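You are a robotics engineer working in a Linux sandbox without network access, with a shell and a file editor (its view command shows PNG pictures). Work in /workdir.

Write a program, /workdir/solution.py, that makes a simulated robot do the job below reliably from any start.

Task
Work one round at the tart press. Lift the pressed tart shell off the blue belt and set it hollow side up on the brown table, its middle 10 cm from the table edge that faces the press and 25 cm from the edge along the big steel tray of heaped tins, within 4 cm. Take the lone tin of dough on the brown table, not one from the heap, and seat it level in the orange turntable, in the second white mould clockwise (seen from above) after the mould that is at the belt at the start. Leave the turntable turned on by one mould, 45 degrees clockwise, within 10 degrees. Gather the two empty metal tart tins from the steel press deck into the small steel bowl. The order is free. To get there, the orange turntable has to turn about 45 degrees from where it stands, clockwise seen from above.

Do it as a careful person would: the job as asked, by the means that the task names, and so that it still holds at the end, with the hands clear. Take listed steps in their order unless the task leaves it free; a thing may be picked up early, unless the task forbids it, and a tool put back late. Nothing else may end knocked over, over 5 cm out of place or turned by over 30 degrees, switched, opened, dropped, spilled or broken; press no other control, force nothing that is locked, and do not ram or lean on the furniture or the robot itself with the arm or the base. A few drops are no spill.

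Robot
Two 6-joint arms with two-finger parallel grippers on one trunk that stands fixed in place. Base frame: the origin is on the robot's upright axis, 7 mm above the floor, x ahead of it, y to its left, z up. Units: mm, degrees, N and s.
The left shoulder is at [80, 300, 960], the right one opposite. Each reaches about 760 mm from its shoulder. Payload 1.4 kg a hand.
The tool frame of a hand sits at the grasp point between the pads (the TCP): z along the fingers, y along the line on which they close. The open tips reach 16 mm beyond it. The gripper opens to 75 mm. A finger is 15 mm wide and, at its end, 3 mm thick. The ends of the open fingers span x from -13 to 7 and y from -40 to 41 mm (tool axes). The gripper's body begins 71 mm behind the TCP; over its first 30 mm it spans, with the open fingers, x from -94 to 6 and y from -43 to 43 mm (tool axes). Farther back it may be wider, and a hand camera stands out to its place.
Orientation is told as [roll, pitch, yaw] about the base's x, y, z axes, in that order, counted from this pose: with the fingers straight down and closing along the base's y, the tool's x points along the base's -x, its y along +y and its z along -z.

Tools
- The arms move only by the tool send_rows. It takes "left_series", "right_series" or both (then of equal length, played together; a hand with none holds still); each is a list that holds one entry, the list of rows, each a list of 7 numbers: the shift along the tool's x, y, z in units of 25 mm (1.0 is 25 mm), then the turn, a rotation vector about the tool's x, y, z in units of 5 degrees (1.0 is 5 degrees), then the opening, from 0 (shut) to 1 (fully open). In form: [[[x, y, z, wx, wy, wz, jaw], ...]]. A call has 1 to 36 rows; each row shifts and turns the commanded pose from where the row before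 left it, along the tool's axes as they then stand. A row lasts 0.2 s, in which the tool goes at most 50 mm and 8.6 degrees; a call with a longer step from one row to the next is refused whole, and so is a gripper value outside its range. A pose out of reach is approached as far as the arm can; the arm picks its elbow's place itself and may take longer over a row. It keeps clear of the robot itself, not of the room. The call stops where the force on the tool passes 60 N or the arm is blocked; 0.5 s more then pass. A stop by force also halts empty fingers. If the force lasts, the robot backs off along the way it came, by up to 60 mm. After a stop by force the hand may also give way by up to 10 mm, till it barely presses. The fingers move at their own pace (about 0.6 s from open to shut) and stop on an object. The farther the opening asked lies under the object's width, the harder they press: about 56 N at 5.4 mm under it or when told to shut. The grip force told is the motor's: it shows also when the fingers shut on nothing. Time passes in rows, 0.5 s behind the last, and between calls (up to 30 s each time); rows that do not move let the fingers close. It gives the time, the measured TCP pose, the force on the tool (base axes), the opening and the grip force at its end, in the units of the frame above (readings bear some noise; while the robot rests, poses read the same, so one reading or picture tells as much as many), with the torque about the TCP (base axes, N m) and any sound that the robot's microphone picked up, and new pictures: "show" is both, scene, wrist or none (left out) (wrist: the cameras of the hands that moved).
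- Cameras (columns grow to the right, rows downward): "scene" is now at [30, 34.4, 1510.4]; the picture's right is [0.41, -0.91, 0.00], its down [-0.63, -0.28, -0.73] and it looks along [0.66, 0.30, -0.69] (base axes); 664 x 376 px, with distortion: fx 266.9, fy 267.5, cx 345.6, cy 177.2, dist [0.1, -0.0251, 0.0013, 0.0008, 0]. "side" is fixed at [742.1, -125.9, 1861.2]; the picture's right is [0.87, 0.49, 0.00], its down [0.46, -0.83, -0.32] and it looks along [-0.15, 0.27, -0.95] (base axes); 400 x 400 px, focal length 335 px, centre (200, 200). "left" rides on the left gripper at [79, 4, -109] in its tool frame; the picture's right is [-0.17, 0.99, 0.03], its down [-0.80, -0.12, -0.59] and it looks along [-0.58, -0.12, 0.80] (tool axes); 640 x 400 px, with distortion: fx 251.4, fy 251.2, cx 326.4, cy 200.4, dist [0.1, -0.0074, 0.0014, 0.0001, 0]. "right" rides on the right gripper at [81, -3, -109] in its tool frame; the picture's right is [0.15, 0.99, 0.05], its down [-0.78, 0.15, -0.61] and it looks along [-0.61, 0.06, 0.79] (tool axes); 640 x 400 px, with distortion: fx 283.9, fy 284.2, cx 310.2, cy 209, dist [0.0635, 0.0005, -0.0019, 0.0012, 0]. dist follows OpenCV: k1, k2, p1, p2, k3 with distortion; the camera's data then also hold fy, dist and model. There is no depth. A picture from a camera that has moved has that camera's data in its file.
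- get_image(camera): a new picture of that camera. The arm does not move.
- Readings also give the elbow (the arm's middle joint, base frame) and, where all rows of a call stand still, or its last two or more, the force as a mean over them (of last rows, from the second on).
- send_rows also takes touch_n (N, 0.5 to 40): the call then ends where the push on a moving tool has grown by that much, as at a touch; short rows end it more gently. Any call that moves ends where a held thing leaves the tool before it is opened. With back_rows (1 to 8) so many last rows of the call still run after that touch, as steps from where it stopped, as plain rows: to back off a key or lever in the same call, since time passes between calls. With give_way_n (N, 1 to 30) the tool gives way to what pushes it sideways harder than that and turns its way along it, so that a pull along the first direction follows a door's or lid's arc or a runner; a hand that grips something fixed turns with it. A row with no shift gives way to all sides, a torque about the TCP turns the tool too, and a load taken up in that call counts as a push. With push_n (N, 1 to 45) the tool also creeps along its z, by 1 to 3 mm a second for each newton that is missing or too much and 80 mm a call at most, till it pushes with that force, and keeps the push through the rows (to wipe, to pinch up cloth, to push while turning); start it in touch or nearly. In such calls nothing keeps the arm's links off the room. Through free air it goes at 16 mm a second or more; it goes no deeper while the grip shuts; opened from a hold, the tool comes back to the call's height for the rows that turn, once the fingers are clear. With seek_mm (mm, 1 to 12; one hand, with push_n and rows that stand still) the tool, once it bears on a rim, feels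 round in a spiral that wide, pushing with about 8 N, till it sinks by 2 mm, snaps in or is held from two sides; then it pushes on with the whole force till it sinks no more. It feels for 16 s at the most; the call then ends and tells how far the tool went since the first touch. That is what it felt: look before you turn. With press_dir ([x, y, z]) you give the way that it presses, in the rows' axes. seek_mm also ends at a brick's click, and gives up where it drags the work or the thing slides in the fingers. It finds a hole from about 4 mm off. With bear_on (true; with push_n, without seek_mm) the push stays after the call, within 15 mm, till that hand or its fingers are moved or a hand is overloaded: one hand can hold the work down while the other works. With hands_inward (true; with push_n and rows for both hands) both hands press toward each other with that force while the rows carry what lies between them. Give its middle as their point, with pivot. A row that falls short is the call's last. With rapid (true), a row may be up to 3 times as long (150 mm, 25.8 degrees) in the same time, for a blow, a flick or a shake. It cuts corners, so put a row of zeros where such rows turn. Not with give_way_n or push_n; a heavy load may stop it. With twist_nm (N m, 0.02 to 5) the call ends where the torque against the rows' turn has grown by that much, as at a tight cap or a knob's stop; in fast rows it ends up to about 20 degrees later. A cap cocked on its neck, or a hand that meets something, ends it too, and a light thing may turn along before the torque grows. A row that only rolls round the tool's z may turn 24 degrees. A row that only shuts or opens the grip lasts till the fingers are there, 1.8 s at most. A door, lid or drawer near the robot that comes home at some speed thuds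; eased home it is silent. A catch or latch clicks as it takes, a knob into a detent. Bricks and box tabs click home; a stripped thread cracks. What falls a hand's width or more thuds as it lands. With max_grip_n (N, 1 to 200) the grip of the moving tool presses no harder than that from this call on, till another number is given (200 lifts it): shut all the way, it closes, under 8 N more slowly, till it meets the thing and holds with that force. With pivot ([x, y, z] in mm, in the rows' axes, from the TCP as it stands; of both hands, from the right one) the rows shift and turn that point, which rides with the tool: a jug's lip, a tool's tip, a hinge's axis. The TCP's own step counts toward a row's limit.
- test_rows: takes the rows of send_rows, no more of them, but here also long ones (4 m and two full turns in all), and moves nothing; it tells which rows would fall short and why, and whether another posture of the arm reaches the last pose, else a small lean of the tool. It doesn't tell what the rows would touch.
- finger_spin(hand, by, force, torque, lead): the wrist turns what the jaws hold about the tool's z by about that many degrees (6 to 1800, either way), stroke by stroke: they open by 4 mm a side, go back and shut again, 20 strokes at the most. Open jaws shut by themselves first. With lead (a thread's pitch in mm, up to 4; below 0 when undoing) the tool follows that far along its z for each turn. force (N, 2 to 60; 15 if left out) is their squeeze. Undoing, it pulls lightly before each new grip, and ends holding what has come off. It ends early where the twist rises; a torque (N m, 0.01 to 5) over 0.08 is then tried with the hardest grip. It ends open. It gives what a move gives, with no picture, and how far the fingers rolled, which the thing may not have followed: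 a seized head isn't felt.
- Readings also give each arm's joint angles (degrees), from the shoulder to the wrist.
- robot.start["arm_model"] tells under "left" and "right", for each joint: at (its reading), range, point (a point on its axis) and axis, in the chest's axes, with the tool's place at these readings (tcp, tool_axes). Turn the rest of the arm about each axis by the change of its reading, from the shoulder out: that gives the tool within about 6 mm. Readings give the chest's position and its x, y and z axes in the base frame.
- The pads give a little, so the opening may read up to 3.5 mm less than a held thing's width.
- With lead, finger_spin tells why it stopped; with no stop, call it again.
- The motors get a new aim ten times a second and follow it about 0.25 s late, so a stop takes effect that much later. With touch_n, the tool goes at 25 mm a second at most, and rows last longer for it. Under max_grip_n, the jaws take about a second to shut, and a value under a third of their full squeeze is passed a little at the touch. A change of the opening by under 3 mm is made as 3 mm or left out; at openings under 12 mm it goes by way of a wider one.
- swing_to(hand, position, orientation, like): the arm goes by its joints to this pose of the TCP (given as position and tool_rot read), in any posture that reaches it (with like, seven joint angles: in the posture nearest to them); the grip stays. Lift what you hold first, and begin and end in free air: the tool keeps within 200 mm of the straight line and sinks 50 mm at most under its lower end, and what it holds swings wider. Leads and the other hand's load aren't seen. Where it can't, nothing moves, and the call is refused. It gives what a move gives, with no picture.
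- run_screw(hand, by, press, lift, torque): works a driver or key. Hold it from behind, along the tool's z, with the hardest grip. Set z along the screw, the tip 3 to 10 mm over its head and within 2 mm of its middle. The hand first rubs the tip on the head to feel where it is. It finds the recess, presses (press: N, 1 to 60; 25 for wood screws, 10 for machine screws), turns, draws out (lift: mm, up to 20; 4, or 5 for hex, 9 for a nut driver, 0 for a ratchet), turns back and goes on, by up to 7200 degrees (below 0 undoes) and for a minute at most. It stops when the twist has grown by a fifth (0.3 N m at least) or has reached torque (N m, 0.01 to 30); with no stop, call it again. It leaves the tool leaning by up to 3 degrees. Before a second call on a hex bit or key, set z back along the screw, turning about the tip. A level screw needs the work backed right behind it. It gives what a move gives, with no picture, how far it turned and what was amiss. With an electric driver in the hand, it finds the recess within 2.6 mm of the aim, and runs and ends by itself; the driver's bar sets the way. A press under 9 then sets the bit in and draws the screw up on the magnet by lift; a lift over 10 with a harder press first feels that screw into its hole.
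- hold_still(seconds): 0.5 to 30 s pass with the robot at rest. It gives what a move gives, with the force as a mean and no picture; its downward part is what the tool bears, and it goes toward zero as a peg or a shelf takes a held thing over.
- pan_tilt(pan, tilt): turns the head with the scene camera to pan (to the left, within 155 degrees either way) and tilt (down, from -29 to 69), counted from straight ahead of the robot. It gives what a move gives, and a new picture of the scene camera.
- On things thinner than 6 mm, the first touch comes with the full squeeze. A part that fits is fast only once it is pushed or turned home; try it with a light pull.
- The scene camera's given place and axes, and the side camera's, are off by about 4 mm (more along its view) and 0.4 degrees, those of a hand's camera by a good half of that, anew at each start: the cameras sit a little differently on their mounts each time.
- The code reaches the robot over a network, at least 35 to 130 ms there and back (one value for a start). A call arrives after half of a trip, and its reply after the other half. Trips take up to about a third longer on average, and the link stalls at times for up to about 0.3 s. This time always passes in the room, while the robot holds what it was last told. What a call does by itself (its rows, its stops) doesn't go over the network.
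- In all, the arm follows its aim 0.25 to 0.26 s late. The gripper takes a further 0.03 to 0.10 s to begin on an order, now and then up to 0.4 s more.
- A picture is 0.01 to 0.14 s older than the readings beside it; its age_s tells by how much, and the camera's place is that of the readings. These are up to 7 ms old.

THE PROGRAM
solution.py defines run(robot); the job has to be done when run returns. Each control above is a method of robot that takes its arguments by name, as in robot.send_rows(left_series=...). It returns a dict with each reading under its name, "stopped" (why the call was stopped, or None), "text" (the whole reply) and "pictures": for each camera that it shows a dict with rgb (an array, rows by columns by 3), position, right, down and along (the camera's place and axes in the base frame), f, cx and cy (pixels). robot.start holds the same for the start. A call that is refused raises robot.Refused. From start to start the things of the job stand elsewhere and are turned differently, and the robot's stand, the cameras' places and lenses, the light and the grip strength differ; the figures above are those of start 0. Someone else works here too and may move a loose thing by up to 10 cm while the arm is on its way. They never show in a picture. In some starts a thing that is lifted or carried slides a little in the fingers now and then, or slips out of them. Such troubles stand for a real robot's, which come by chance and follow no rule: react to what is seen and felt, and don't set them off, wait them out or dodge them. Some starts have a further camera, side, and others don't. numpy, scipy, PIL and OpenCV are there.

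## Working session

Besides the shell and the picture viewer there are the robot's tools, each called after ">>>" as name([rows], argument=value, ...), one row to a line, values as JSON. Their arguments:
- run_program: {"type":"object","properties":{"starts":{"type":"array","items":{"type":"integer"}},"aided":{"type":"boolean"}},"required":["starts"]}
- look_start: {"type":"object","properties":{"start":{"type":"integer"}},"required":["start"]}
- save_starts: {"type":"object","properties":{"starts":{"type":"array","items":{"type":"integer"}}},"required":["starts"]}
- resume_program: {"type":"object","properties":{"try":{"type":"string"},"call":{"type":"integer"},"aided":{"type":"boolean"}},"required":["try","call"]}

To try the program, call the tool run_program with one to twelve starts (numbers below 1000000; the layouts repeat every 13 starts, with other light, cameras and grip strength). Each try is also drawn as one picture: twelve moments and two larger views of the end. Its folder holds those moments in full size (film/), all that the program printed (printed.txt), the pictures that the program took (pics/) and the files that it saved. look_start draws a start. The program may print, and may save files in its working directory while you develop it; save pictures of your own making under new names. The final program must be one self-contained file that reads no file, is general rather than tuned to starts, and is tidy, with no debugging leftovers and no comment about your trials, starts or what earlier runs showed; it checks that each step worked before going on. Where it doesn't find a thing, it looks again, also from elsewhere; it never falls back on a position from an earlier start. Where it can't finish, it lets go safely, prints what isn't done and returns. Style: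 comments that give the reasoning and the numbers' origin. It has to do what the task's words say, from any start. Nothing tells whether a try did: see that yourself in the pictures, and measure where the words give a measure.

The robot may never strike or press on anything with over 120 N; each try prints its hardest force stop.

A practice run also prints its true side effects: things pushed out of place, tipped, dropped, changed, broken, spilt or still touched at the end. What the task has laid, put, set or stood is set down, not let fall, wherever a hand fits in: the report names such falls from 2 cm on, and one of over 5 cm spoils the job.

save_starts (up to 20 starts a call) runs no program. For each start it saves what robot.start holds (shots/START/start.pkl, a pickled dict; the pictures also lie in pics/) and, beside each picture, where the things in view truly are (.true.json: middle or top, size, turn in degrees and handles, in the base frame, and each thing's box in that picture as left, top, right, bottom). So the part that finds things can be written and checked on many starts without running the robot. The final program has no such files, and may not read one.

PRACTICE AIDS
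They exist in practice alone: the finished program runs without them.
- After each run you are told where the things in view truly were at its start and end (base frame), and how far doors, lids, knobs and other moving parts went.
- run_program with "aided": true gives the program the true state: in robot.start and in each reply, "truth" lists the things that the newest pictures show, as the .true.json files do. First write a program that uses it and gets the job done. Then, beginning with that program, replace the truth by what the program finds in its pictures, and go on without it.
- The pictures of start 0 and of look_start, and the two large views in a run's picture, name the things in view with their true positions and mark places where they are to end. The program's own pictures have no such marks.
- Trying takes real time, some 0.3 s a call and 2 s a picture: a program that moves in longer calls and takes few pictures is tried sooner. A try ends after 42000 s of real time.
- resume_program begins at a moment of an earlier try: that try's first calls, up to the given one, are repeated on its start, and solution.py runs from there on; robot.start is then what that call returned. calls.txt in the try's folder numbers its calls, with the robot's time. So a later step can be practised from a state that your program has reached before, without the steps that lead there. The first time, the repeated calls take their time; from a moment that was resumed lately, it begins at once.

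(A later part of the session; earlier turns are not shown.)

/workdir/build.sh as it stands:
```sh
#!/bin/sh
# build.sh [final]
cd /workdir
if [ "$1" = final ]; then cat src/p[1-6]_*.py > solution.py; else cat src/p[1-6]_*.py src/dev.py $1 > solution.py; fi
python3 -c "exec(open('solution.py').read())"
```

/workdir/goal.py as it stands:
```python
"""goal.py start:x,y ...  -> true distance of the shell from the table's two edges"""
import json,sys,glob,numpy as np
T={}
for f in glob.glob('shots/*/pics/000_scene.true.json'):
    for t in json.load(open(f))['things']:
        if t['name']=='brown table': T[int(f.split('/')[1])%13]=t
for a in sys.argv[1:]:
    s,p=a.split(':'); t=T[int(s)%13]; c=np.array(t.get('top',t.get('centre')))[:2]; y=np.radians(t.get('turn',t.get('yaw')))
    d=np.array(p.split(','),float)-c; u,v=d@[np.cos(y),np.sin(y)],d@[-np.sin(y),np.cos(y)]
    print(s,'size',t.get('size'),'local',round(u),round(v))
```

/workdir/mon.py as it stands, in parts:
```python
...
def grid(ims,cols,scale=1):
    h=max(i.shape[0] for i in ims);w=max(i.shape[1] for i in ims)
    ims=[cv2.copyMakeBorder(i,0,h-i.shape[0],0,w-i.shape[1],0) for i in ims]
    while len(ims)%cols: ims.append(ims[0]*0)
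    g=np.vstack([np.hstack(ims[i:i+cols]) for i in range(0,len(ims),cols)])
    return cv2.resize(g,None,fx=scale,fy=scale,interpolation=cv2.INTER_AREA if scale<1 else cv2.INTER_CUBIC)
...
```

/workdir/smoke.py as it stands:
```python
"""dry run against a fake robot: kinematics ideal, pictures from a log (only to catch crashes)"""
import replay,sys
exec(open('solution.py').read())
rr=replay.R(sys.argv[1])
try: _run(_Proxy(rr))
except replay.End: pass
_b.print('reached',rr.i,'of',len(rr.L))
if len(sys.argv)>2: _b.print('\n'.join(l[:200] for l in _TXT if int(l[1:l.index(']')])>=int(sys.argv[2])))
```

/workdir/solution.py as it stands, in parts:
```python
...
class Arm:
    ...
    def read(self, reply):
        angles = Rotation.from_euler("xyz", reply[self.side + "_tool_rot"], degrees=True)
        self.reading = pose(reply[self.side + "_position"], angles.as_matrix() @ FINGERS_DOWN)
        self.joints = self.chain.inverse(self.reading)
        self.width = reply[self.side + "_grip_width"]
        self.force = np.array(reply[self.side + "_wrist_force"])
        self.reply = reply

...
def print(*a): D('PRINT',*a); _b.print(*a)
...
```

>>> resume_program(try="032_start80", call=54, aided=true)

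```text
start 80: the program ran to its end; ended at 390 s after 166 calls; force stops 0; side effects: none; picture: runs/033_start80/film.png
truly, at the start (base frame, mm): tart shell middle [718.0, 375.0, 859.0], turned -134.0 degrees; brown table top [705.0, 82.0, 795.0], turned -129.0 degrees; tin of dough middle [633.0, 218.0, 802.0], turned -10.0 degrees; front mould top [341.0, 524.0, 852.0], turned -129.0 degrees; orange turntable middle [419.0, 634.0, 835.0], turned to -0.0 degrees (shut 0.0, open 360.0); browned tart tin middle [443.0, 394.0, 801.0], turned -129.0 degrees; small steel bowl middle [582.0, 94.0, 825.0], turned 61.0 degrees; browned tart tin middle [541.0, 416.0, 801.0], turned -54.0 degrees; tin of dough middle [429.0, -321.0, 825.0], turned 65.0 degrees; tin of dough middle [353.0, -288.0, 821.0], turned 145.0 degrees; tin of dough middle [471.0, -305.0, 849.0], turned 75.0 degrees; tin of dough middle [431.0, -308.0, 807.0], turned 64.0 degrees; tin of dough middle [392.0, -240.0, 827.0], turned 96.0 degrees; tin of dough middle [354.0, -289.0, 807.0], turned -128.0 degrees; checked cloth middle [197.0, 645.0, 794.0], its own corners [[164.0, 718.0, 736.0], [105.0, 569.0, 781.0], [263.0, 550.0, 796.0], [281.0, 733.0, 798.0]], 87% lying open; dough crumb middle [255.0, 672.0, 835.0], turned -29.0 degrees
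truly, at the end (base frame, mm): tart shell middle [665.0, 200.0, 802.0], turned -165.0 degrees; brown table top [705.0, 82.0, 795.0], turned -129.0 degrees; tin of dough middle [285.0, 612.0, 859.0], turned 12.0 degrees; orange turntable middle [419.0, 634.0, 835.0], turned to 45.2 degrees (shut 0.0, open 360.0); browned tart tin middle [581.0, 94.0, 805.0], turned -174.0 degrees; small steel bowl middle [581.0, 94.0, 825.0], turned 61.0 degrees; browned tart tin middle [582.0, 94.0, 809.0], turned -103.0 degrees; tin of dough middle [429.0, -321.0, 825.0], turned 65.0 degrees; tin of dough middle [353.0, -288.0, 821.0], turned 145.0 degrees; tin of dough middle [471.0, -305.0, 849.0], turned 75.0 degrees; tin of dough middle [431.0, -308.0, 807.0], turned 64.0 degrees; tin of dough middle [392.0, -240.0, 827.0], turned 96.0 degrees; tin of dough middle [354.0, -289.0, 807.0], turned -128.0 degrees; tin of dough middle [413.0, -328.0, 793.0], turned 125.0 degrees; tin of dough middle [355.0, -289.0, 792.0], turned -4.0 degrees; tin of dough middle [464.0, -233.0, 850.0], turned -47.0 degrees
truly, parts that move: orange turntable turns from 0 (shut) to 360 (open) degrees: -0 at the start, -0 to 45.2 on the way, 45.2 at the end; third ejector pin slides from 0 (shut) to 14 (open) mm: -0 at the start, -0 to -0 on the way, -0 at the end; second ejector pin slides from 0 (shut) to 14 (open) mm: -0 at the start, -0 to -0 on the way, -0 at the end
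Trouble: the tin of dough does not show where it was.
The round is done.
```

```bash
cd /workdir && awk '/spot tin of dough/{f=1} /turned/{f=0} f' runs/033_start80/dbg.txt | cut -c1-165 | grep -v settle | head -50
```

```text
[19]  spot tin of dough 15 NONE true-est [ 7.5 18.8 -6.4] tilt 0
[19]  spot tin of dough 130 [ 485.4 -241.2   13.8] s 0.68 lean 1 el 65 true-est [ 4.5 -7.8 -7.2] tilt 0
[21]  look pin[0.3_2.3_-2.8] tin[1.1_3.5_-5.5] tin[-0.2_0.1_1.9]
[21]  spot first empty tin 15 [ 165.8 -175.9   12.3] s 0.84 lean 4 el 72 true-est [ 6.1 -6.2 -6.9] tilt 0
[21] grip empty tin at [ 142.9 -204.3   18.8] pitch 52 swing -0 roll 82 elbow 136
[24]  look tin[11.1_-4.1_-14.4] tin[-0.7_0.2_0.4]
[24]  spot first empty tin 15 [ 165.5 -176.2   11.6] s 0.84 lean 7 el 48 true-est [ 6.5 -6.2 -6.2] tilt 0
[26]  look tin[-1.5_0.7_1._]
[26]  spot first empty tin 15 [ 165.3 -176.1   11.5] s 0.79 lean 2 el 40 true-est [ 6.6 -6.3 -6.1] tilt 0
[28]   land 2 [-5.5 -1.4  1.5] F [-4.3 -2.9  5.7]
[29]   jaws (10, 15) 9.30 0.10
[31]   land 2 [-3.  -1.2  0.8] F [-2.  -1.5  1.3]
[32]   jaws (0, 15) 2.60 17.50
[34]  look tin[0._0.7_0.7]
[34]   hold [-1.  21.1 31.4] [ -0.   74.3 -66.9] w 2.20 true-est [ 5.1 -5.4 -4.5] tilt 7
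[34] release at [ 433.1 -328.7   69.2] pitch 72 swing -0 roll 85 elbow 55 rim [  0.    0.  -14.7] tilt 30
[36]  look 
[36]   hold [-1.  21.1 31.4] [ -0.   74.3 -66.9] w 2.20 true-est [ 3.8 -4.8 -4.9] tilt 27
[36]  spot bowl 15 [ 462.2 -324.    60.1] s 0.88 lean 0 el 56 true-est [ 4.8 -4.9 -6.7] tilt 0
[36] release at [ 433.5 -331.7   69.2] pitch 72 swing -0 roll 85 elbow 55 rim [  0.    0.  -14.3] tilt 30
[39]   land 1 [0.7 0.4 2.1] F [-0.2 -0.6  1.4]
[40]   jaws (14,) 14.40 0.10
[44]  look bowl[-0.1_-0._-0.6]
[44]  spot bowl 15 [ 462.1 -324.    60.3] s 0.91 lean 1 el 65 true-est [ 5.  -5.  -6.9] tilt 0
[46]  look bowl[0.1_0.2_-0.5]
[46]  spot first empty tin 160 NONE true-est [  5.   -4.  -50.9] tilt 0
[48]  look dough[-0.7_0.7_5.2]
[48]  spot tin of dough 15 [ 486.4 -241.6   14. ] s 0.94 lean 1 el 64 true-est [ 4.  -6.9 -7.4] tilt 0
[48] grip tin of dough at [ 465.1 -252.    17. ] pitch 35 swing 0 roll -86 elbow 88
[51]  look 
[51]  spot tin of dough 15 NONE true-est [ 4.  -6.9 -6.4] tilt 0
[51] PRINT Trouble: the tin of dough does not show where it was.
[56]  look dough[-1.4_1.3_5.8]
[56]  spot tin of dough 15 [ 485.4 -239.7   14. ] s 0.69 lean 1 el 67 true-est [ 3.6 -9.1 -7.4] tilt 0
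[56] grip tin of dough at [ 464.1 -250.2   17. ] pitch 35 swing 0 roll -86 elbow 89
[59]  look 
[59]  spot tin of dough 15 NONE true-est [ 3.6 -9.1 -6.4] tilt 0
[61]  look 
[61]  spot tin of dough 15 NONE true-est [ 3.6 -9.1 -6.4] tilt 0
[64]   land 3 [ 4.8 -1.1  8.3] F [-2.5  0.   3.5]
[68]  look 
[68]  spot tin of dough 15 [ 456.8 -213.7   13.7] s 0.94 lean 5 el 65 true-est [ 7.1 -6.2 -7. ] tilt 0
[68] grip tin of dough at [ 452.3 -214.4   15.8] pitch 53 swing -18 roll 17 elbow 48
[71]  look dough[3.6_-4.4_-0.6]
[71]  spot tin of dough 15 [ 459.2 -214.3   14.1] s 0.94 lean 1 el 32 true-est [ 5.6 -4.2 -7.4] tilt 0
[73]  look 
[73]  spot tin of dough 15 [ 463.2 -214.7   12.8] s 0.92 lean 1 el 21 true-est [ 2.7 -1.5 -6.1] tilt 0
[74]   land 1 [-1.9  0.8  1.2] F [-8.8  1.2  1. ]
[75]   jaws (0, 20) 67.80 18.70
[77]  look 
```

```bash
cd /workdir && ./build.sh final && wc solution.py && awk '{ if (length>m) m=length } END {print "max line", m}' solution.py; python3 -m pyflakes solution.py 2>&1 | head; grep -n -i -E "trial|debug|earlier|start [0-9]|truth|pickle|open\(|TODO|test" solution.py; python3 - <<'EOF'
import ast,re
s=open('solution.py').read(); t=ast.parse(s)
for n in ast.walk(t):
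    if isinstance(n,(ast.FunctionDef,ast.ClassDef)) and len(re.findall(r'\b'+n.name+r'\b',s))<2: print('unused',n.name)
for n in t.body:
    if isinstance(n,ast.Assign):
        for x in ast.walk(n.targets[0]):
            if isinstance(x,ast.Name) and len(re.findall(r'\b'+x.id+r'\b',s))<2: print('unused',x.id)
EOF
sed -n '/def put_back/,/def fingertips_at/p;/def tin_is_gathered/,$p' solution.py
```

```text
 1519  9113 74661 solution.py
max line 111
python3.13: No module named pyflakes
293:        def misses(trial):
294:            pixels = dot(self.pixels(out_of(frame(trial), circles[found])) - marks[found], normals[found])
295:            return np.r_[pixels / 0.7, 3 * trial[3:] / lean]    # a mark is good to 0.7 pixels
963:             reach=14.0, flattest=0.0):
976:                 + 8 * (angle_between(rays, -Z) > 90 - flattest)
1453:            picture = self.hand.view(bowl, distance, flattest=45)
    def put_back(self):
        """Set a load that cannot be delivered down where it came from, or else on open ground."""
        name, height = self.load, self.origin.kind.height
        others = [self.room.middle(box) + height * Z for box in (FREE_TABLE, FREE_DECK)]
        for place in (self.origin.centre, *others):
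            try:
                release = self.choose_release(place, range(-20, 11, 5), leeway=30, highest=13)
                self.travel(self.above(release))
                self.set_down(release)
            except Trouble:
                self.recover()
            if not self.load:
                return self.enter(name)
        raise Trouble(f"the {name} cannot be set down anywhere")

    def fingertips_at(self, point, pitch):
    def tin_is_gathered(self, name):
        things = self.room.things
        if name not in things:
            return True
        left_over_bowl = (np.isinf(things[name].doubt)
                          and length(level(things[name].centre - things["bowl"].centre)) < BOWL.radius)
        if left_over_bowl and self.tin_shows_in_bowl(name):
            del things[name]
            self.room.tins_in_bowl += 1
            return True
        self.hand.find(name)
        return False

    def tin_shows_in_bowl(self, name):
        bowl = self.hand.find("bowl").centre
        inside = bowl + (BOWL_FLOOR + TIN.height - BOWL.height) * Z
        for distance in (240, 200, 300):
            # Seen at under 45 degrees, half of the tin is hidden by the bowl's wall.
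            picture = self.hand.view(bowl, distance, flattest=45)
            if picture.find(TIN, inside, 12, LIKELY, 0.5, lean=10.0):
                # Two tins nest and look like one, so it also has to show that none has jumped out.
                return not self.hand.spot(name, picture, bowl, 160)
        return False

    def gather_tin(self, name):
        hand = self.hand
        if not hand.load:
            if not np.isfinite(self.room.things["bowl"].doubt):
                hand.find("bowl")
            hand.take(name)
        else:
            hand.find("bowl")
        release = partial(hand.choose_release, leeway=10, tilts=range(-18, 31, 3))
        hand.travel(hand.above(release(self.room.things["bowl"].centre)))
        hand.set_down(release(hand.confirm("bowl", hand.look())))

    # All of it

    def accomplish(self, is_done, act):
        """Act until a look shows the step done."""
        for tries_left in range(9, -1, -1):
            try:
                if not self.hand.load and is_done():
                    return True
                if tries_left:
                    act()
            except Trouble as trouble:
                print(f"Trouble: {trouble}.")
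                self.hand.recover()
                if isinstance(trouble, Hopeless):
                    break
        if self.hand.load:
            self.hand.put_back()
        return False

    def work(self):
        """Do the steps, and give those that are not done."""
        self.calibrate()
        for name in list(self.room.things):
            self.hand.enter(name)
        front_tin, rear_tin = (
            (f"put the {tin} into the bowl", partial(self.tin_is_gathered, tin), partial(self.gather_tin, tin))
            for tin in sorted(TINS, key=lambda tin: into(self.room.frame, self.room.things[tin].centre)[1]))
        # The front tin lies on the dough's way. The dough stands where the shell is to go, and
        # it marks its mould during the turn. The rear tin may be needed as a rake for the shell.
        steps = [front_tin,
                 ("seat the tin of dough in its mould", self.dough_is_seated, self.seat_dough),
                 ("turn the turntable on by one mould", self.table_is_turned, self.turn_table),
                 ("set the tart shell on the table", self.shell_is_placed, self.place_shell),
                 rear_tin]
        for _, is_done, act in steps:
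            self.accomplish(is_done, act)
        # A second pass looks whether all still holds, and mends what does not.
        return [task for task, is_done, act in steps if not self.accomplish(is_done, act)]


def run(robot):
    arm = Arm(robot, "left")    # the press stands on that side
    try:
        undone = Round(arm, *survey(robot, arm)).work()
    except Trouble as trouble:
        undone = [f"the rest of the round, since {trouble}"]
    with suppress(Trouble):
        tuck(arm, arm.joints[0])
    print("Not done: " + "; ".join(undone) + "." if undone else "The round is done.")
```

```bash
cd /workdir && sed -i 's/\btrial\b/guess/g' src/p2_vision.py && ./build.sh && python3 smoke.py runs/013_start21 | tail -1 && ./build.sh final && md5sum solution.py && grep -c "DEV HARNESS" solution.py
```

```text
reached 182 of 183
490f82a8f7c8b078392a489b452ef555  solution.py
0
```

>>> run_program(starts=[100,101,102,103,104,105,106,107,108,109,110,111])

```text
start 100: the program ran to its end; ended at 310 s after 173 calls; force stops 0; side effects: none; picture: runs/034_start100/film.png
truly, at the start (base frame, mm): tart shell middle [773.0, 305.0, 859.0], turned -131.0 degrees; brown table top [758.0, 16.0, 794.0], turned -128.0 degrees; tin of dough middle [670.0, 131.0, 801.0], turned 170.0 degrees; front mould top [391.0, 456.0, 851.0], turned -128.0 degrees; orange turntable middle [469.0, 566.0, 835.0], turned to -0.0 degrees (shut 0.0, open 360.0); browned tart tin middle [472.0, 344.0, 801.0], turned -129.0 degrees; small steel bowl middle [672.0, -34.0, 824.0], turned -146.0 degrees; browned tart tin middle [609.0, 336.0, 801.0], turned 51.0 degrees; tin of dough middle [406.0, -273.0, 827.0], turned 57.0 degrees; tin of dough middle [446.0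, -308.0, 826.0], turned 97.0 degrees; tin of dough middle [408.0, -357.0, 821.0], turned 145.0 degrees; tin of dough middle [409.0, -357.0, 806.0], turned -127.0 degrees; tin of dough middle [454.0, -297.0, 806.0], turned -135.0 degrees; tin of dough middle [459.0, -244.0, 842.0], turned -97.0 degrees; tin of dough middle [353.0, -252.0, 811.0], turned 127.0 degrees; tin of dough middle [399.0, -240.0, 806.0], turned -166.0 degrees
truly, at the end (base frame, mm): tart shell middle [719.0, 126.0, 801.0], turned -137.0 degrees; brown table top [758.0, 16.0, 794.0], turned -128.0 degrees; tin of dough middle [335.0, 547.0, 858.0], turned 165.0 degrees; front mould top [335.0, 547.0, 851.0], turned -175.0 degrees; orange turntable middle [469.0, 566.0, 835.0], turned to 46.5 degrees (shut 0.0, open 360.0); browned tart tin middle [673.0, -39.0, 805.0], turned 164.0 degrees; small steel bowl middle [673.0, -39.0, 824.0], turned -146.0 degrees; browned tart tin middle [673.0, -37.0, 810.0], turned -1.0 degrees; tin of dough middle [406.0, -273.0, 827.0], turned 57.0 degrees; tin of dough middle [446.0, -308.0, 826.0], turned 97.0 degrees; tin of dough middle [408.0, -357.0, 821.0], turned 145.0 degrees; tin of dough middle [409.0, -357.0, 806.0], turned -127.0 degrees; tin of dough middle [454.0, -297.0, 806.0], turned -135.0 degrees; tin of dough middle [459.0, -244.0, 842.0], turned -97.0 degrees; tin of dough middle [353.0, -252.0, 811.0], turned 127.0 degrees; tin of dough middle [399.0, -240.0, 806.0], turned -166.0 degrees
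truly, parts that move: orange turntable turns from 0 (shut) to 360 (open) degrees: -0 at the start, -0 to 46.5 on the way, 46.5 at the end; third ejector pin slides from 0 (shut) to 14 (open) mm: -0 at the start, -0 to -0 on the way, -0 at the end; second ejector pin slides from 0 (shut) to 14 (open) mm: -0 at the start, -0 to -0 on the way, -0 at the end
Trouble: the first empty tin does not show where it was.
Trouble: the tin of dough does not show where it was.
The round is done.

start 101: the program ran to its end; ended at 276 s after 154 calls; force stops 0; side effects: none; picture: runs/034_start101/film.png
truly, at the start (base frame, mm): tart shell middle [801.0, 249.0, 856.0], turned -141.0 degrees; brown table top [754.0, -61.0, 791.0], turned -135.0 degrees; tin of dough middle [668.0, 70.0, 798.0], turned -170.0 degrees; front mould top [440.0, 419.0, 848.0], turned -135.0 degrees; orange turntable middle [530.0, 519.0, 832.0], turned to -0.0 degrees (shut 0.0, open 360.0); browned tart tin middle [492.0, 296.0, 798.0], turned 132.0 degrees; small steel bowl middle [688.0, -119.0, 821.0], turned 3.0 degrees; browned tart tin middle [639.0, 285.0, 798.0], turned -74.0 degrees; tin of dough middle [427.0, -285.0, 839.0], turned -104.0 degrees; tin of dough middle [371.0, -307.0, 824.0], turned 50.0 degrees; tin of dough middle [407.0, -346.0, 823.0], turned 90.0 degrees; tin of dough middle [399.0, -255.0, 819.0], turned -54.0 degrees; tin of dough middle [443.0, -291.0, 814.0], turned 7.0 degrees; tin of dough middle [368.0, -274.0, 804.0], turned -173.0 degrees; tin of dough middle [417.0, -336.0, 804.0], turned -142.0 degrees; tin of dough middle [480.0, -347.0, 847.0], turned -54.0 degrees
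truly, at the end (base frame, mm): tart shell middle [728.0, 57.0, 798.0], turned -175.0 degrees; brown table top [754.0, -61.0, 791.0], turned -135.0 degrees; tin of dough middle [396.0, 513.0, 856.0], turned -179.0 degrees; front mould top [395.0, 512.0, 848.0], turned -180.0 degrees; orange turntable middle [530.0, 519.0, 832.0], turned to 45.0 degrees (shut 0.0, open 360.0); browned tart tin middle [689.0, -119.0, 802.0], turned 46.0 degrees; small steel bowl middle [688.0, -119.0, 821.0], turned 3.0 degrees; browned tart tin middle [689.0, -119.0, 806.0], turned -134.0 degrees; tin of dough middle [427.0, -285.0, 839.0], turned -104.0 degrees; tin of dough middle [371.0, -307.0, 824.0], turned 50.0 degrees; tin of dough middle [407.0, -346.0, 823.0], turned 90.0 degrees; tin of dough middle [399.0, -255.0, 819.0], turned -54.0 degrees; tin of dough middle [443.0, -291.0, 814.0], turned 7.0 degrees; tin of dough middle [368.0, -274.0, 804.0], turned -173.0 degrees; tin of dough middle [417.0, -336.0, 804.0], turned -142.0 degrees; tin of dough middle [480.0, -347.0, 847.0], turned -54.0 degrees
truly, parts that move: orange turntable turns from 0 (shut) to 360 (open) degrees: -0 at the start, -0 to 45 on the way, 45 at the end; third ejector pin slides from 0 (shut) to 14 (open) mm: -0 at the start, -0 to -0 on the way, -0 at the end; second ejector pin slides from 0 (shut) to 14 (open) mm: -0 at the start, -0 to -0 on the way, -0 at the end
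The round is done.

start 102: the program ran to its end; ended at 258 s after 151 calls; force stops 0; side effects: none; picture: runs/034_start102/film.png
truly, at the start (base frame, mm): tart shell middle [760.0, 261.0, 860.0], turned -137.0 degrees; brown table top [742.0, -44.0, 795.0], turned -132.0 degrees; tin of dough middle [637.0, 47.0, 802.0], turned 94.0 degrees; front mould top [404.0, 419.0, 852.0], turned -132.0 degrees; orange turntable middle [489.0, 524.0, 835.0], turned to -0.0 degrees (shut 0.0, open 360.0); browned tart tin middle [459.0, 295.0, 801.0], turned -22.0 degrees; small steel bowl middle [683.0, -113.0, 825.0], turned -128.0 degrees; browned tart tin middle [603.0, 283.0, 801.0], turned -137.0 degrees; tin of dough middle [427.0, -284.0, 842.0], turned -101.0 degrees; tin of dough middle [372.0, -310.0, 828.0], turned 53.0 degrees; tin of dough middle [398.0, -256.0, 822.0], turned -51.0 degrees; tin of dough middle [410.0, -347.0, 827.0], turned 93.0 degrees; tin of dough middle [443.0, -290.0, 817.0], turned 10.0 degrees; tin of dough middle [368.0, -277.0, 807.0], turned -170.0 degrees; tin of dough middle [419.0, -336.0, 807.0], turned -139.0 degrees; tin of dough middle [483.0, -344.0, 850.0], turned -51.0 degrees
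truly, at the end (base frame, mm): tart shell middle [706.0, 70.0, 802.0], turned -155.0 degrees; brown table top [742.0, -44.0, 795.0], turned -132.0 degrees; tin of dough middle [353.0, 513.0, 859.0], turned 89.0 degrees; front mould top [355.0, 512.0, 852.0], turned -178.0 degrees; orange turntable middle [489.0, 524.0, 835.0], turned to 45.8 degrees (shut 0.0, open 360.0); browned tart tin middle [679.0, -111.0, 805.0], turned -68.0 degrees; small steel bowl middle [679.0, -110.0, 825.0], turned -129.0 degrees; browned tart tin middle [678.0, -112.0, 811.0], turned 175.0 degrees; tin of dough middle [427.0, -284.0, 842.0], turned -101.0 degrees; tin of dough middle [372.0, -310.0, 828.0], turned 53.0 degrees; tin of dough middle [398.0, -256.0, 822.0], turned -51.0 degrees; tin of dough middle [410.0, -347.0, 827.0], turned 93.0 degrees; tin of dough middle [443.0, -290.0, 817.0], turned 10.0 degrees; tin of dough middle [368.0, -277.0, 807.0], turned -170.0 degrees; tin of dough middle [419.0, -336.0, 807.0], turned -139.0 degrees; tin of dough middle [483.0, -344.0, 850.0], turned -51.0 degrees
truly, parts that move: orange turntable turns from 0 (shut) to 360 (open) degrees: -0 at the start, -0 to 45.8 on the way, 45.8 at the end; third ejector pin slides from 0 (shut) to 14 (open) mm: -0 at the start, -0 to -0 on the way, -0 at the end; second ejector pin slides from 0 (shut) to 14 (open) mm: -0 at the start, -0 to -0 on the way, -0 at the end
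The round is done.

start 103: the program ran to its end; ended at 264 s after 149 calls; force stops 0; side effects: none; picture: runs/034_start103/film.png
truly, at the start (base frame, mm): tart shell middle [747.0, 311.0, 855.0], turned -135.0 degrees; brown table top [706.0, 18.0, 790.0], turned -133.0 degrees; tin of dough middle [636.0, 158.0, 798.0], turned -18.0 degrees; front mould top [376.0, 486.0, 848.0], turned -133.0 degrees; orange turntable middle [462.0, 589.0, 831.0], turned to -0.0 degrees (shut 0.0, open 360.0); browned tart tin middle [468.0, 348.0, 797.0], turned -133.0 degrees; small steel bowl middle [620.0, 1.0, 821.0], turned 24.0 degrees; browned tart tin middle [568.0, 363.0, 797.0], turned -58.0 degrees; tin of dough middle [442.0, -278.0, 846.0], turned -52.0 degrees; tin of dough middle [370.0, -280.0, 823.0], turned 92.0 degrees; tin of dough middle [451.0, -291.0, 832.0], turned 90.0 degrees; tin of dough middle [444.0, -351.0, 845.0], turned 71.0 degrees; tin of dough middle [379.0, -269.0, 803.0], turned -140.0 degrees; tin of dough middle [401.0, -363.0, 821.0], turned 61.0 degrees; tin of dough middle [450.0, -263.0, 817.0], turned 156.0 degrees; tin of dough middle [403.0, -351.0, 803.0], turned 60.0 degrees
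truly, at the end (base frame, mm): tart shell middle [673.0, 134.0, 798.0], turned -155.0 degrees; brown table top [706.0, 18.0, 790.0], turned -133.0 degrees; tin of dough middle [327.0, 579.0, 855.0], turned -25.0 degrees; front mould top [328.0, 577.0, 848.0], turned -178.0 degrees; orange turntable middle [462.0, 589.0, 831.0], turned to 45.0 degrees (shut 0.0, open 360.0); browned tart tin middle [618.0, 1.0, 801.0], turned 180.0 degrees; small steel bowl middle [618.0, 1.0, 821.0], turned 23.0 degrees; browned tart tin middle [618.0, 2.0, 806.0], turned -103.0 degrees; tin of dough middle [442.0, -278.0, 846.0], turned -52.0 degrees; tin of dough middle [370.0, -280.0, 823.0], turned 92.0 degrees; tin of dough middle [451.0, -291.0, 832.0], turned 90.0 degrees; tin of dough middle [444.0, -351.0, 845.0], turned 71.0 degrees; tin of dough middle [379.0, -269.0, 803.0], turned -140.0 degrees; tin of dough middle [401.0, -363.0, 821.0], turned 61.0 degrees; tin of dough middle [450.0, -263.0, 817.0], turned 156.0 degrees; tin of dough middle [403.0, -351.0, 803.0], turned 60.0 degrees
truly, parts that move: orange turntable turns from 0 (shut) to 360 (open) degrees: -0 at the start, -0 to 45 on the way, 45 at the end; third ejector pin slides from 0 (shut) to 14 (open) mm: -0 at the start, -0 to -0 on the way, -0 at the end; second ejector pin slides from 0 (shut) to 14 (open) mm: -0 at the start, -0 to -0 on the way, -0 at the end
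The round is done.

start 104: the simulator could not run this start; take another

start 105: the program ran to its end; ended at 259 s after 143 calls; force stops 0; side effects: none; picture: runs/034_start105/film.png
truly, at the start (base frame, mm): tart shell middle [743.0, 334.0, 869.0], turned -131.0 degrees; brown table top [712.0, 25.0, 804.0], turned -133.0 degrees; tin of dough middle [628.0, 155.0, 811.0], turned -166.0 degrees; front mould top [385.0, 496.0, 861.0], turned -133.0 degrees; orange turntable middle [472.0, 599.0, 844.0], turned to -0.0 degrees (shut 0.0, open 360.0); browned tart tin middle [439.0, 370.0, 810.0], turned -151.0 degrees; small steel bowl middle [596.0, -38.0, 834.0], turned 71.0 degrees; browned tart tin middle [576.0, 372.0, 810.0], turned -58.0 degrees; tin of dough middle [373.0, -269.0, 836.0], turned 92.0 degrees; tin of dough middle [445.0, -268.0, 860.0], turned -52.0 degrees; tin of dough middle [446.0, -341.0, 858.0], turned 70.0 degrees; tin of dough middle [454.0, -281.0, 845.0], turned 90.0 degrees; tin of dough middle [403.0, -353.0, 834.0], turned 60.0 degrees; tin of dough middle [406.0, -340.0, 816.0], turned 60.0 degrees; tin of dough middle [382.0, -259.0, 816.0], turned -140.0 degrees; tin of dough middle [330.0, -315.0, 831.0], turned 140.0 degrees
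truly, at the end (base frame, mm): tart shell middle [684.0, 142.0, 811.0], turned -152.0 degrees; brown table top [712.0, 25.0, 804.0], turned -133.0 degrees; tin of dough middle [337.0, 589.0, 868.0], turned -168.0 degrees; front mould top [338.0, 589.0, 861.0], turned -179.0 degrees; orange turntable middle [472.0, 599.0, 844.0], turned to 45.3 degrees (shut 0.0, open 360.0); browned tart tin middle [593.0, -37.0, 814.0], turned 157.0 degrees; small steel bowl middle [593.0, -37.0, 834.0], turned 71.0 degrees; browned tart tin middle [593.0, -37.0, 818.0], turned -131.0 degrees; tin of dough middle [373.0, -269.0, 836.0], turned 92.0 degrees; tin of dough middle [445.0, -268.0, 860.0], turned -52.0 degrees; tin of dough middle [446.0, -341.0, 858.0], turned 70.0 degrees; tin of dough middle [454.0, -281.0, 845.0], turned 90.0 degrees; tin of dough middle [403.0, -353.0, 834.0], turned 60.0 degrees; tin of dough middle [406.0, -340.0, 816.0], turned 60.0 degrees; tin of dough middle [382.0, -259.0, 816.0], turned -140.0 degrees; tin of dough middle [330.0, -315.0, 831.0], turned 140.0 degrees
truly, parts that move: orange turntable turns from 0 (shut) to 360 (open) degrees: -0 at the start, -0 to 45.3 on the way, 45.3 at the end; third ejector pin slides from 0 (shut) to 14 (open) mm: -0 at the start, -0 to -0 on the way, -0 at the end; second ejector pin slides from 0 (shut) to 14 (open) mm: -0 at the start, -0 to -0 on the way, -0 at the end
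The round is done.

start 106: the program ran to its end; ended at 267 s after 156 calls; force stops 0; side effects: none; picture: runs/034_start106/film.png
truly, at the start (base frame, mm): tart shell middle [718.0, 375.0, 859.0], turned -134.0 degrees; brown table top [705.0, 82.0, 795.0], turned -129.0 degrees; tin of dough middle [633.0, 218.0, 802.0], turned -10.0 degrees; front mould top [341.0, 524.0, 852.0], turned -129.0 degrees; orange turntable middle [419.0, 634.0, 835.0], turned to -0.0 degrees (shut 0.0, open 360.0); browned tart tin middle [443.0, 394.0, 801.0], turned -129.0 degrees; small steel bowl middle [582.0, 94.0, 825.0], turned 61.0 degrees; browned tart tin middle [541.0, 416.0, 801.0], turned -54.0 degrees; tin of dough middle [429.0, -321.0, 825.0], turned 65.0 degrees; tin of dough middle [353.0, -288.0, 821.0], turned 145.0 degrees; tin of dough middle [392.0, -240.0, 827.0], turned 96.0 degrees; tin of dough middle [471.0, -305.0, 849.0], turned 75.0 degrees; tin of dough middle [431.0, -308.0, 807.0], turned 64.0 degrees; tin of dough middle [354.0, -289.0, 807.0], turned -128.0 degrees; checked cloth middle [197.0, 645.0, 794.0], its own corners [[164.0, 718.0, 736.0], [105.0, 569.0, 781.0], [263.0, 550.0, 796.0], [281.0, 733.0, 798.0]], 87% lying open; tin of dough middle [413.0, -328.0, 793.0], turned 125.0 degrees
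truly, at the end (base frame, mm): tart shell middle [670.0, 194.0, 802.0], turned -167.0 degrees; brown table top [705.0, 82.0, 795.0], turned -129.0 degrees; tin of dough middle [287.0, 613.0, 859.0], turned -8.0 degrees; front mould top [286.0, 613.0, 852.0], turned -174.0 degrees; orange turntable middle [419.0, 634.0, 835.0], turned to 45.4 degrees (shut 0.0, open 360.0); browned tart tin middle [581.0, 94.0, 805.0], turned -169.0 degrees; small steel bowl middle [581.0, 95.0, 825.0], turned 61.0 degrees; browned tart tin middle [581.0, 95.0, 809.0], turned -97.0 degrees; tin of dough middle [429.0, -321.0, 825.0], turned 65.0 degrees; tin of dough middle [353.0, -288.0, 821.0], turned 145.0 degrees; tin of dough middle [392.0, -240.0, 827.0], turned 96.0 degrees; tin of dough middle [471.0, -305.0, 849.0], turned 75.0 degrees; tin of dough middle [431.0, -308.0, 807.0], turned 64.0 degrees; tin of dough middle [413.0, -328.0, 793.0], turned 125.0 degrees; tin of dough middle [464.0, -233.0, 850.0], turned -47.0 degrees; tin of dough middle [400.0, -229.0, 807.0], turned -135.0 degrees
truly, parts that move: orange turntable turns from 0 (shut) to 360 (open) degrees: -0 at the start, -0 to 45.4 on the way, 45.4 at the end; third ejector pin slides from 0 (shut) to 14 (open) mm: -0 at the start, -0 to -0 on the way, -0 at the end; second ejector pin slides from 0 (shut) to 14 (open) mm: -0 at the start, -0 to -0 on the way, -0 at the end
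Trouble: the first empty tin does not show where it was.
The round is done.

start 107: the program ran to its end; ended at 265 s after 148 calls; force stops 0; side effects: none; picture: runs/034_start107/film.png
truly, at the start (base frame, mm): tart shell middle [794.0, 237.0, 867.0], turned -134.0 degrees; brown table top [756.0, -68.0, 802.0], turned -134.0 degrees; tin of dough middle [647.0, 28.0, 809.0], turned 128.0 degrees; front mould top [433.0, 405.0, 859.0], turned -134.0 degrees; orange turntable middle [521.0, 508.0, 843.0], turned to -0.0 degrees (shut 0.0, open 360.0); browned tart tin middle [523.0, 266.0, 809.0], turned -134.0 degrees; small steel bowl middle [612.0, -118.0, 833.0], turned -15.0 degrees; browned tart tin middle [623.0, 279.0, 809.0], turned -59.0 degrees; tin of dough middle [434.0, -298.0, 850.0], turned -103.0 degrees; tin of dough middle [378.0, -322.0, 836.0], turned 52.0 degrees; tin of dough middle [405.0, -269.0, 830.0], turned -53.0 degrees; tin of dough middle [375.0, -289.0, 815.0], turned -172.0 degrees; tin of dough middle [449.0, -304.0, 825.0], turned 8.0 degrees; tin of dough middle [415.0, -360.0, 834.0], turned 91.0 degrees; tin of dough middle [392.0, -222.0, 838.0], turned 175.0 degrees; tin of dough middle [424.0, -350.0, 815.0], turned -141.0 degrees
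truly, at the end (base frame, mm): tart shell middle [729.0, 47.0, 809.0], turned -140.0 degrees; brown table top [756.0, -68.0, 802.0], turned -134.0 degrees; tin of dough middle [386.0, 504.0, 867.0], turned 125.0 degrees; front mould top [386.0, 503.0, 859.0], turned 179.0 degrees; orange turntable middle [521.0, 508.0, 843.0], turned to 47.4 degrees (shut 0.0, open 360.0); browned tart tin middle [610.0, -116.0, 813.0], turned 158.0 degrees; small steel bowl middle [610.0, -116.0, 833.0], turned -15.0 degrees; browned tart tin middle [606.0, -109.0, 821.0], turned -110.0 degrees; tin of dough middle [434.0, -298.0, 850.0], turned -103.0 degrees; tin of dough middle [378.0, -322.0, 836.0], turned 52.0 degrees; tin of dough middle [405.0, -269.0, 830.0], turned -53.0 degrees; tin of dough middle [375.0, -289.0, 815.0], turned -172.0 degrees; tin of dough middle [449.0, -304.0, 825.0], turned 8.0 degrees; tin of dough middle [415.0, -360.0, 834.0], turned 91.0 degrees; tin of dough middle [392.0, -222.0, 838.0], turned 175.0 degrees; tin of dough middle [424.0, -350.0, 815.0], turned -141.0 degrees
truly, parts that move: orange turntable turns from 0 (shut) to 360 (open) degrees: -0 at the start, -0 to 47.4 on the way, 47.4 at the end; third ejector pin slides from 0 (shut) to 14 (open) mm: -0 at the start, -0 to -0 on the way, -0 at the end; second ejector pin slides from 0 (shut) to 14 (open) mm: -0 at the start, -0 to -0 on the way, -0 at the end
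The round is done.

start 108: the program ran to its end; ended at 271 s after 151 calls; force stops 0; side effects: none; picture: runs/034_start108/film.png
truly, at the start (base frame, mm): tart shell middle [770.0, 255.0, 873.0], turned -135.0 degrees; brown table top [740.0, -41.0, 808.0], turned -132.0 degrees; tin of dough middle [679.0, 87.0, 815.0], turned 178.0 degrees; front mould top [403.0, 422.0, 865.0], turned -132.0 degrees; orange turntable middle [488.0, 527.0, 849.0], turned to -0.0 degrees (shut 0.0, open 360.0); browned tart tin middle [497.0, 286.0, 815.0], turned -132.0 degrees; small steel bowl middle [620.0, -74.0, 838.0], turned 45.0 degrees; browned tart tin middle [597.0, 302.0, 815.0], turned -57.0 degrees; tin of dough middle [319.0, -282.0, 825.0], turned 123.0 degrees; tin of dough middle [294.0, -266.0, 832.0], turned -69.0 degrees; tin of dough middle [371.0, -307.0, 841.0], turned 53.0 degrees; tin of dough middle [315.0, -338.0, 806.0], turned 6.0 degrees; tin of dough middle [366.0, -273.0, 821.0], turned -170.0 degrees; tin of dough middle [255.0, -283.0, 806.0], turned 11.0 degrees; tin of dough middle [325.0, -213.0, 850.0], turned 177.0 degrees; tin of dough middle [320.0, -336.0, 792.0], turned 72.0 degrees
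truly, at the end (base frame, mm): tart shell middle [707.0, 72.0, 815.0], turned -151.0 degrees; brown table top [740.0, -41.0, 808.0], turned -132.0 degrees; tin of dough middle [355.0, 514.0, 873.0], turned 171.0 degrees; front mould top [353.0, 515.0, 865.0], turned -178.0 degrees; orange turntable middle [488.0, 527.0, 849.0], turned to 46.0 degrees (shut 0.0, open 360.0); browned tart tin middle [619.0, -73.0, 819.0], turned -171.0 degrees; small steel bowl middle [619.0, -73.0, 838.0], turned 45.0 degrees; browned tart tin middle [618.0, -74.0, 824.0], turned -110.0 degrees; tin of dough middle [319.0, -282.0, 825.0], turned 123.0 degrees; tin of dough middle [294.0, -266.0, 832.0], turned -69.0 degrees; tin of dough middle [371.0, -307.0, 841.0], turned 53.0 degrees; tin of dough middle [315.0, -338.0, 806.0], turned 6.0 degrees; tin of dough middle [366.0, -273.0, 821.0], turned -170.0 degrees; tin of dough middle [255.0, -283.0, 806.0], turned 11.0 degrees; tin of dough middle [325.0, -213.0, 850.0], turned 177.0 degrees; tin of dough middle [320.0, -336.0, 792.0], turned 72.0 degrees
truly, parts that move: orange turntable turns from 0 (shut) to 360 (open) degrees: -0 at the start, -0 to 46 on the way, 46 at the end; third ejector pin slides from 0 (shut) to 14 (open) mm: -0 at the start, -0 to -0 on the way, -0 at the end; second ejector pin slides from 0 (shut) to 14 (open) mm: -0 at the start, -0 to -0 on the way, -0 at the end
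The round is done.

start 109: the program ran to its end; ended at 286 s after 171 calls; force stops 0; side effects: none; picture: runs/034_start109/film.png
truly, at the start (base frame, mm): tart shell middle [429.0, 750.0, 860.0], turned -89.0 degrees; brown table top [604.0, 506.0, 795.0], turned -91.0 degrees; tin of dough middle [473.0, 530.0, 803.0], turned 53.0 degrees; front mould top [45.0, 631.0, 853.0], turned -91.0 degrees; orange turntable middle [40.0, 766.0, 836.0], turned to -0.0 degrees (shut 0.0, open 360.0); browned tart tin middle [191.0, 576.0, 802.0], turned 96.0 degrees; small steel bowl middle [536.0, 401.0, 826.0], turned -111.0 degrees; browned tart tin middle [274.0, 674.0, 802.0], turned -33.0 degrees; dough crumb middle [109.0, 615.0, 835.0], turned -91.0 degrees; second ejector pin middle [139.0, 674.0, 841.0], slid to -0.0 (shut 0.0, open 14.0); third ejector pin middle [45.0, 631.0, 841.0], slid to -0.0 (shut 0.0, open 14.0); first ejector pin middle [174.0, 771.0, 841.0], slid to -0.0 (shut 0.0, open 14.0); fourth ejector pin middle [-52.0, 667.0, 841.0], slid to -0.0 (shut 0.0, open 14.0); sweep arm middle [142.0, 859.0, 888.0], slid to 0.0 (shut 0.0, open 130.0); eighth ejector pin middle [131.0, 865.0, 841.0], slid to -0.0 (shut 0.0, open 14.0); slotted guard door middle [33.0, 836.0, 995.0], turned to 0.0 degrees (shut 0.0, open 110.0)
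truly, at the end (base frame, mm): tart shell middle [505.0, 570.0, 803.0], turned -113.0 degrees; brown table top [604.0, 506.0, 795.0], turned -91.0 degrees; tin of dough middle [-53.0, 668.0, 860.0], turned 69.0 degrees; front mould top [-53.0, 668.0, 853.0], turned -136.0 degrees; orange turntable middle [40.0, 766.0, 836.0], turned to 45.7 degrees (shut 0.0, open 360.0); browned tart tin middle [536.0, 401.0, 806.0], turned 38.0 degrees; small steel bowl middle [536.0, 401.0, 826.0], turned -111.0 degrees; browned tart tin middle [538.0, 402.0, 812.0], turned -86.0 degrees; tin of dough middle [410.0, 241.0, 808.0], turned 93.0 degrees; tin of dough middle [410.0, 232.0, 794.0], turned -145.0 degrees; tin of dough middle [399.0, 4.0, 794.0], turned 52.0 degrees; tin of dough middle [407.0, 234.0, 779.0], turned -20.0 degrees; tin of dough middle [481.0, 2.0, 793.0], turned 47.0 degrees; tin of dough middle [409.0, 9.0, 779.0], turned -100.0 degrees; tin of dough middle [409.0, 10.0, 765.0], turned 4.0 degrees; tin of dough middle [407.0, 231.0, 765.0], turned 62.0 degrees
truly, parts that move: orange turntable turns from 0 (shut) to 360 (open) degrees: -0 at the start, -0 to 45.7 on the way, 45.7 at the end; second ejector pin slides from 0 (shut) to 14 (open) mm: -0 at the start, -0 to -0 on the way, -0 at the end; third ejector pin slides from 0 (shut) to 14 (open) mm: -0 at the start, -0 to -0 on the way, -0 at the end; first ejector pin slides from 0 (shut) to 14 (open) mm: -0 at the start, -0 to -0 on the way, -0 at the end; fourth ejector pin slides from 0 (shut) to 14 (open) mm: -0 at the start, -0 to -0 on the way, -0 at the end; sweep arm slides from 0 (shut) to 130 (open) mm: 0 at the start, 0 to 0 on the way, 0 at the end; eighth ejector pin slides from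 0 (shut) to 14 (open) mm: -0 at the start, -0 to -0 on the way, -0 at the end; slotted guard door turns from 0 (shut) to 110 (open) degrees: 0 at the start, 0 to 0 on the way, 0 at the end
Trouble: the tart shell does not show where it was.
The round is done.

start 110: the program ran to its end; ended at 266 s after 158 calls; force stops 0; side effects: none; picture: runs/034_start110/film.png
truly, at the start (base frame, mm): tart shell middle [745.0, 301.0, 872.0], turned -132.0 degrees; brown table top [715.0, -6.0, 807.0], turned -134.0 degrees; tin of dough middle [616.0, 125.0, 814.0], turned 87.0 degrees; front mould top [390.0, 466.0, 864.0], turned -134.0 degrees; orange turntable middle [478.0, 569.0, 847.0], turned to -0.0 degrees (shut 0.0, open 360.0); browned tart tin middle [442.0, 337.0, 813.0], turned 136.0 degrees; small steel bowl middle [667.0, -36.0, 837.0], turned -36.0 degrees; browned tart tin middle [574.0, 325.0, 813.0], turned -22.0 degrees; tin of dough middle [338.0, -261.0, 840.0], turned 52.0 degrees; tin of dough middle [332.0, -344.0, 834.0], turned 140.0 degrees; tin of dough middle [375.0, -299.0, 839.0], turned 91.0 degrees; tin of dough middle [333.0, -344.0, 819.0], turned -133.0 degrees; tin of dough middle [281.0, -291.0, 805.0], turned 4.0 degrees; tin of dough middle [287.0, -235.0, 824.0], turned 122.0 degrees; tin of dough middle [334.0, -345.0, 805.0], turned -9.0 degrees; tin of dough middle [287.0, -289.0, 790.0], turned 70.0 degrees
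truly, at the end (base frame, mm): tart shell middle [685.0, 107.0, 814.0], turned -144.0 degrees; brown table top [715.0, -6.0, 807.0], turned -134.0 degrees; tin of dough middle [341.0, 561.0, 871.0], turned 84.0 degrees; front mould top [343.0, 560.0, 864.0], turned -179.0 degrees; orange turntable middle [478.0, 569.0, 847.0], turned to 45.7 degrees (shut 0.0, open 360.0); small steel bowl middle [665.0, -37.0, 837.0], turned -38.0 degrees; browned tart tin middle [665.0, -37.0, 822.0], turned -51.0 degrees; tin of dough middle [338.0, -261.0, 840.0], turned 52.0 degrees; tin of dough middle [332.0, -344.0, 834.0], turned 140.0 degrees; tin of dough middle [375.0, -299.0, 839.0], turned 91.0 degrees; tin of dough middle [333.0, -344.0, 819.0], turned -133.0 degrees; tin of dough middle [281.0, -291.0, 805.0], turned 4.0 degrees; tin of dough middle [287.0, -235.0, 824.0], turned 122.0 degrees; tin of dough middle [334.0, -345.0, 805.0], turned -9.0 degrees; tin of dough middle [287.0, -289.0, 790.0], turned 70.0 degrees; tin of dough middle [384.0, -289.0, 819.0], turned -140.0 degrees
truly, parts that move: orange turntable turns from 0 (shut) to 360 (open) degrees: -0 at the start, -0 to 45.7 on the way, 45.7 at the end; third ejector pin slides from 0 (shut) to 14 (open) mm: -0 at the start, -0 to -0 on the way, -0 at the end; second ejector pin slides from 0 (shut) to 14 (open) mm: -0 at the start, -0 to -0 on the way, -0 at the end
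The round is done.

start 111: the program ran to its end; ended at 283 s after 161 calls; force stops 0; side effects: none; picture: runs/034_start111/film.png
truly, at the start (base frame, mm): tart shell middle [806.0, 235.0, 857.0], turned -135.0 degrees; brown table top [763.0, -74.0, 792.0], turned -135.0 degrees; tin of dough middle [692.0, 67.0, 799.0], turned -58.0 degrees; front mould top [450.0, 405.0, 849.0], turned -135.0 degrees; orange turntable middle [540.0, 506.0, 833.0], turned to -0.0 degrees (shut 0.0, open 360.0); browned tart tin middle [537.0, 265.0, 799.0], turned -135.0 degrees; small steel bowl middle [681.0, -99.0, 822.0], turned -53.0 degrees; browned tart tin middle [637.0, 276.0, 799.0], turned -60.0 degrees; tin of dough middle [437.0, -298.0, 840.0], turned -104.0 degrees; tin of dough middle [381.0, -321.0, 825.0], turned 50.0 degrees; tin of dough middle [409.0, -269.0, 820.0], turned -54.0 degrees; tin of dough middle [378.0, -287.0, 804.0], turned -173.0 degrees; tin of dough middle [417.0, -360.0, 824.0], turned 90.0 degrees; tin of dough middle [452.0, -304.0, 815.0], turned 7.0 degrees; tin of dough middle [426.0, -349.0, 804.0], turned -142.0 degrees; tin of dough middle [330.0, -294.0, 809.0], turned 120.0 degrees
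truly, at the end (base frame, mm): tart shell middle [714.0, 46.0, 799.0], turned -142.0 degrees; brown table top [763.0, -74.0, 792.0], turned -135.0 degrees; tin of dough middle [405.0, 500.0, 856.0], turned -66.0 degrees; front mould top [405.0, 501.0, 849.0], turned 179.0 degrees; orange turntable middle [540.0, 506.0, 833.0], turned to 46.2 degrees (shut 0.0, open 360.0); browned tart tin middle [679.0, -98.0, 803.0], turned 161.0 degrees; small steel bowl middle [679.0, -98.0, 822.0], turned -53.0 degrees; browned tart tin middle [679.0, -98.0, 807.0], turned -127.0 degrees; tin of dough middle [437.0, -298.0, 840.0], turned -104.0 degrees; tin of dough middle [381.0, -321.0, 825.0], turned 50.0 degrees; tin of dough middle [409.0, -269.0, 820.0], turned -54.0 degrees; tin of dough middle [378.0, -287.0, 804.0], turned -173.0 degrees; tin of dough middle [417.0, -360.0, 824.0], turned 90.0 degrees; tin of dough middle [452.0, -304.0, 815.0], turned 7.0 degrees; tin of dough middle [426.0, -349.0, 804.0], turned -142.0 degrees; tin of dough middle [330.0, -294.0, 809.0], turned 120.0 degrees
truly, parts that move: orange turntable turns from 0 (shut) to 360 (open) degrees: -0 at the start, -0 to 46.2 on the way, 46.2 at the end; third ejector pin slides from 0 (shut) to 14 (open) mm: -0 at the start, -0 to -0 on the way, -0 at the end; second ejector pin slides from 0 (shut) to 14 (open) mm: -0 at the start, -0 to -0 on the way, -0 at the end
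The round is done.
```

```bash
cd /workdir && python3 goal.py 100:719,126 101:728,57 102:706,70 103:673,134 105:684,142 106:670,194 107:729,47 108:707,72 109:505,570 110:685,107 111:714,46 84:684,107 && python3 - <<'EOF'
import glob,cv2,mon
ims=[]
for s in (100,101,102,103,105,106,107,108,109,110,111):
    f=sorted(glob.glob(f'runs/034_start{s}/pics/*_left.png'))
    for g in f[-3:]:
        im=cv2.imread(g)[0:240,100:540].copy(); cv2.putText(im,f"{s}:{g[-12:-9]}",(5,232),0,0.9,(0,255,0),2); ims.append(im)
cv2.imwrite('tmp/a.png',mon.grid(ims,6,0.6))
EOF
```

```text
100 size [340.0, 340.0] local -63 -98
101 size [340.0, 340.0] local -65 -102
102 size [340.0, 340.0] local -61 -103
103 size [340.0, 340.0] local -62 -103
105 size [340.0, 340.0] local -66 -100
106 size [340.0, 340.0] local -65 -98
107 size [340.0, 340.0] local -64 -99
108 size [340.0, 340.0] local -62 -100
109 size [340.0, 340.0] local -62 -100
110 size [340.0, 340.0] local -60 -100
111 size [340.0, 340.0] local -50 -120
84 size [340.0, 340.0] local -60 -101
```

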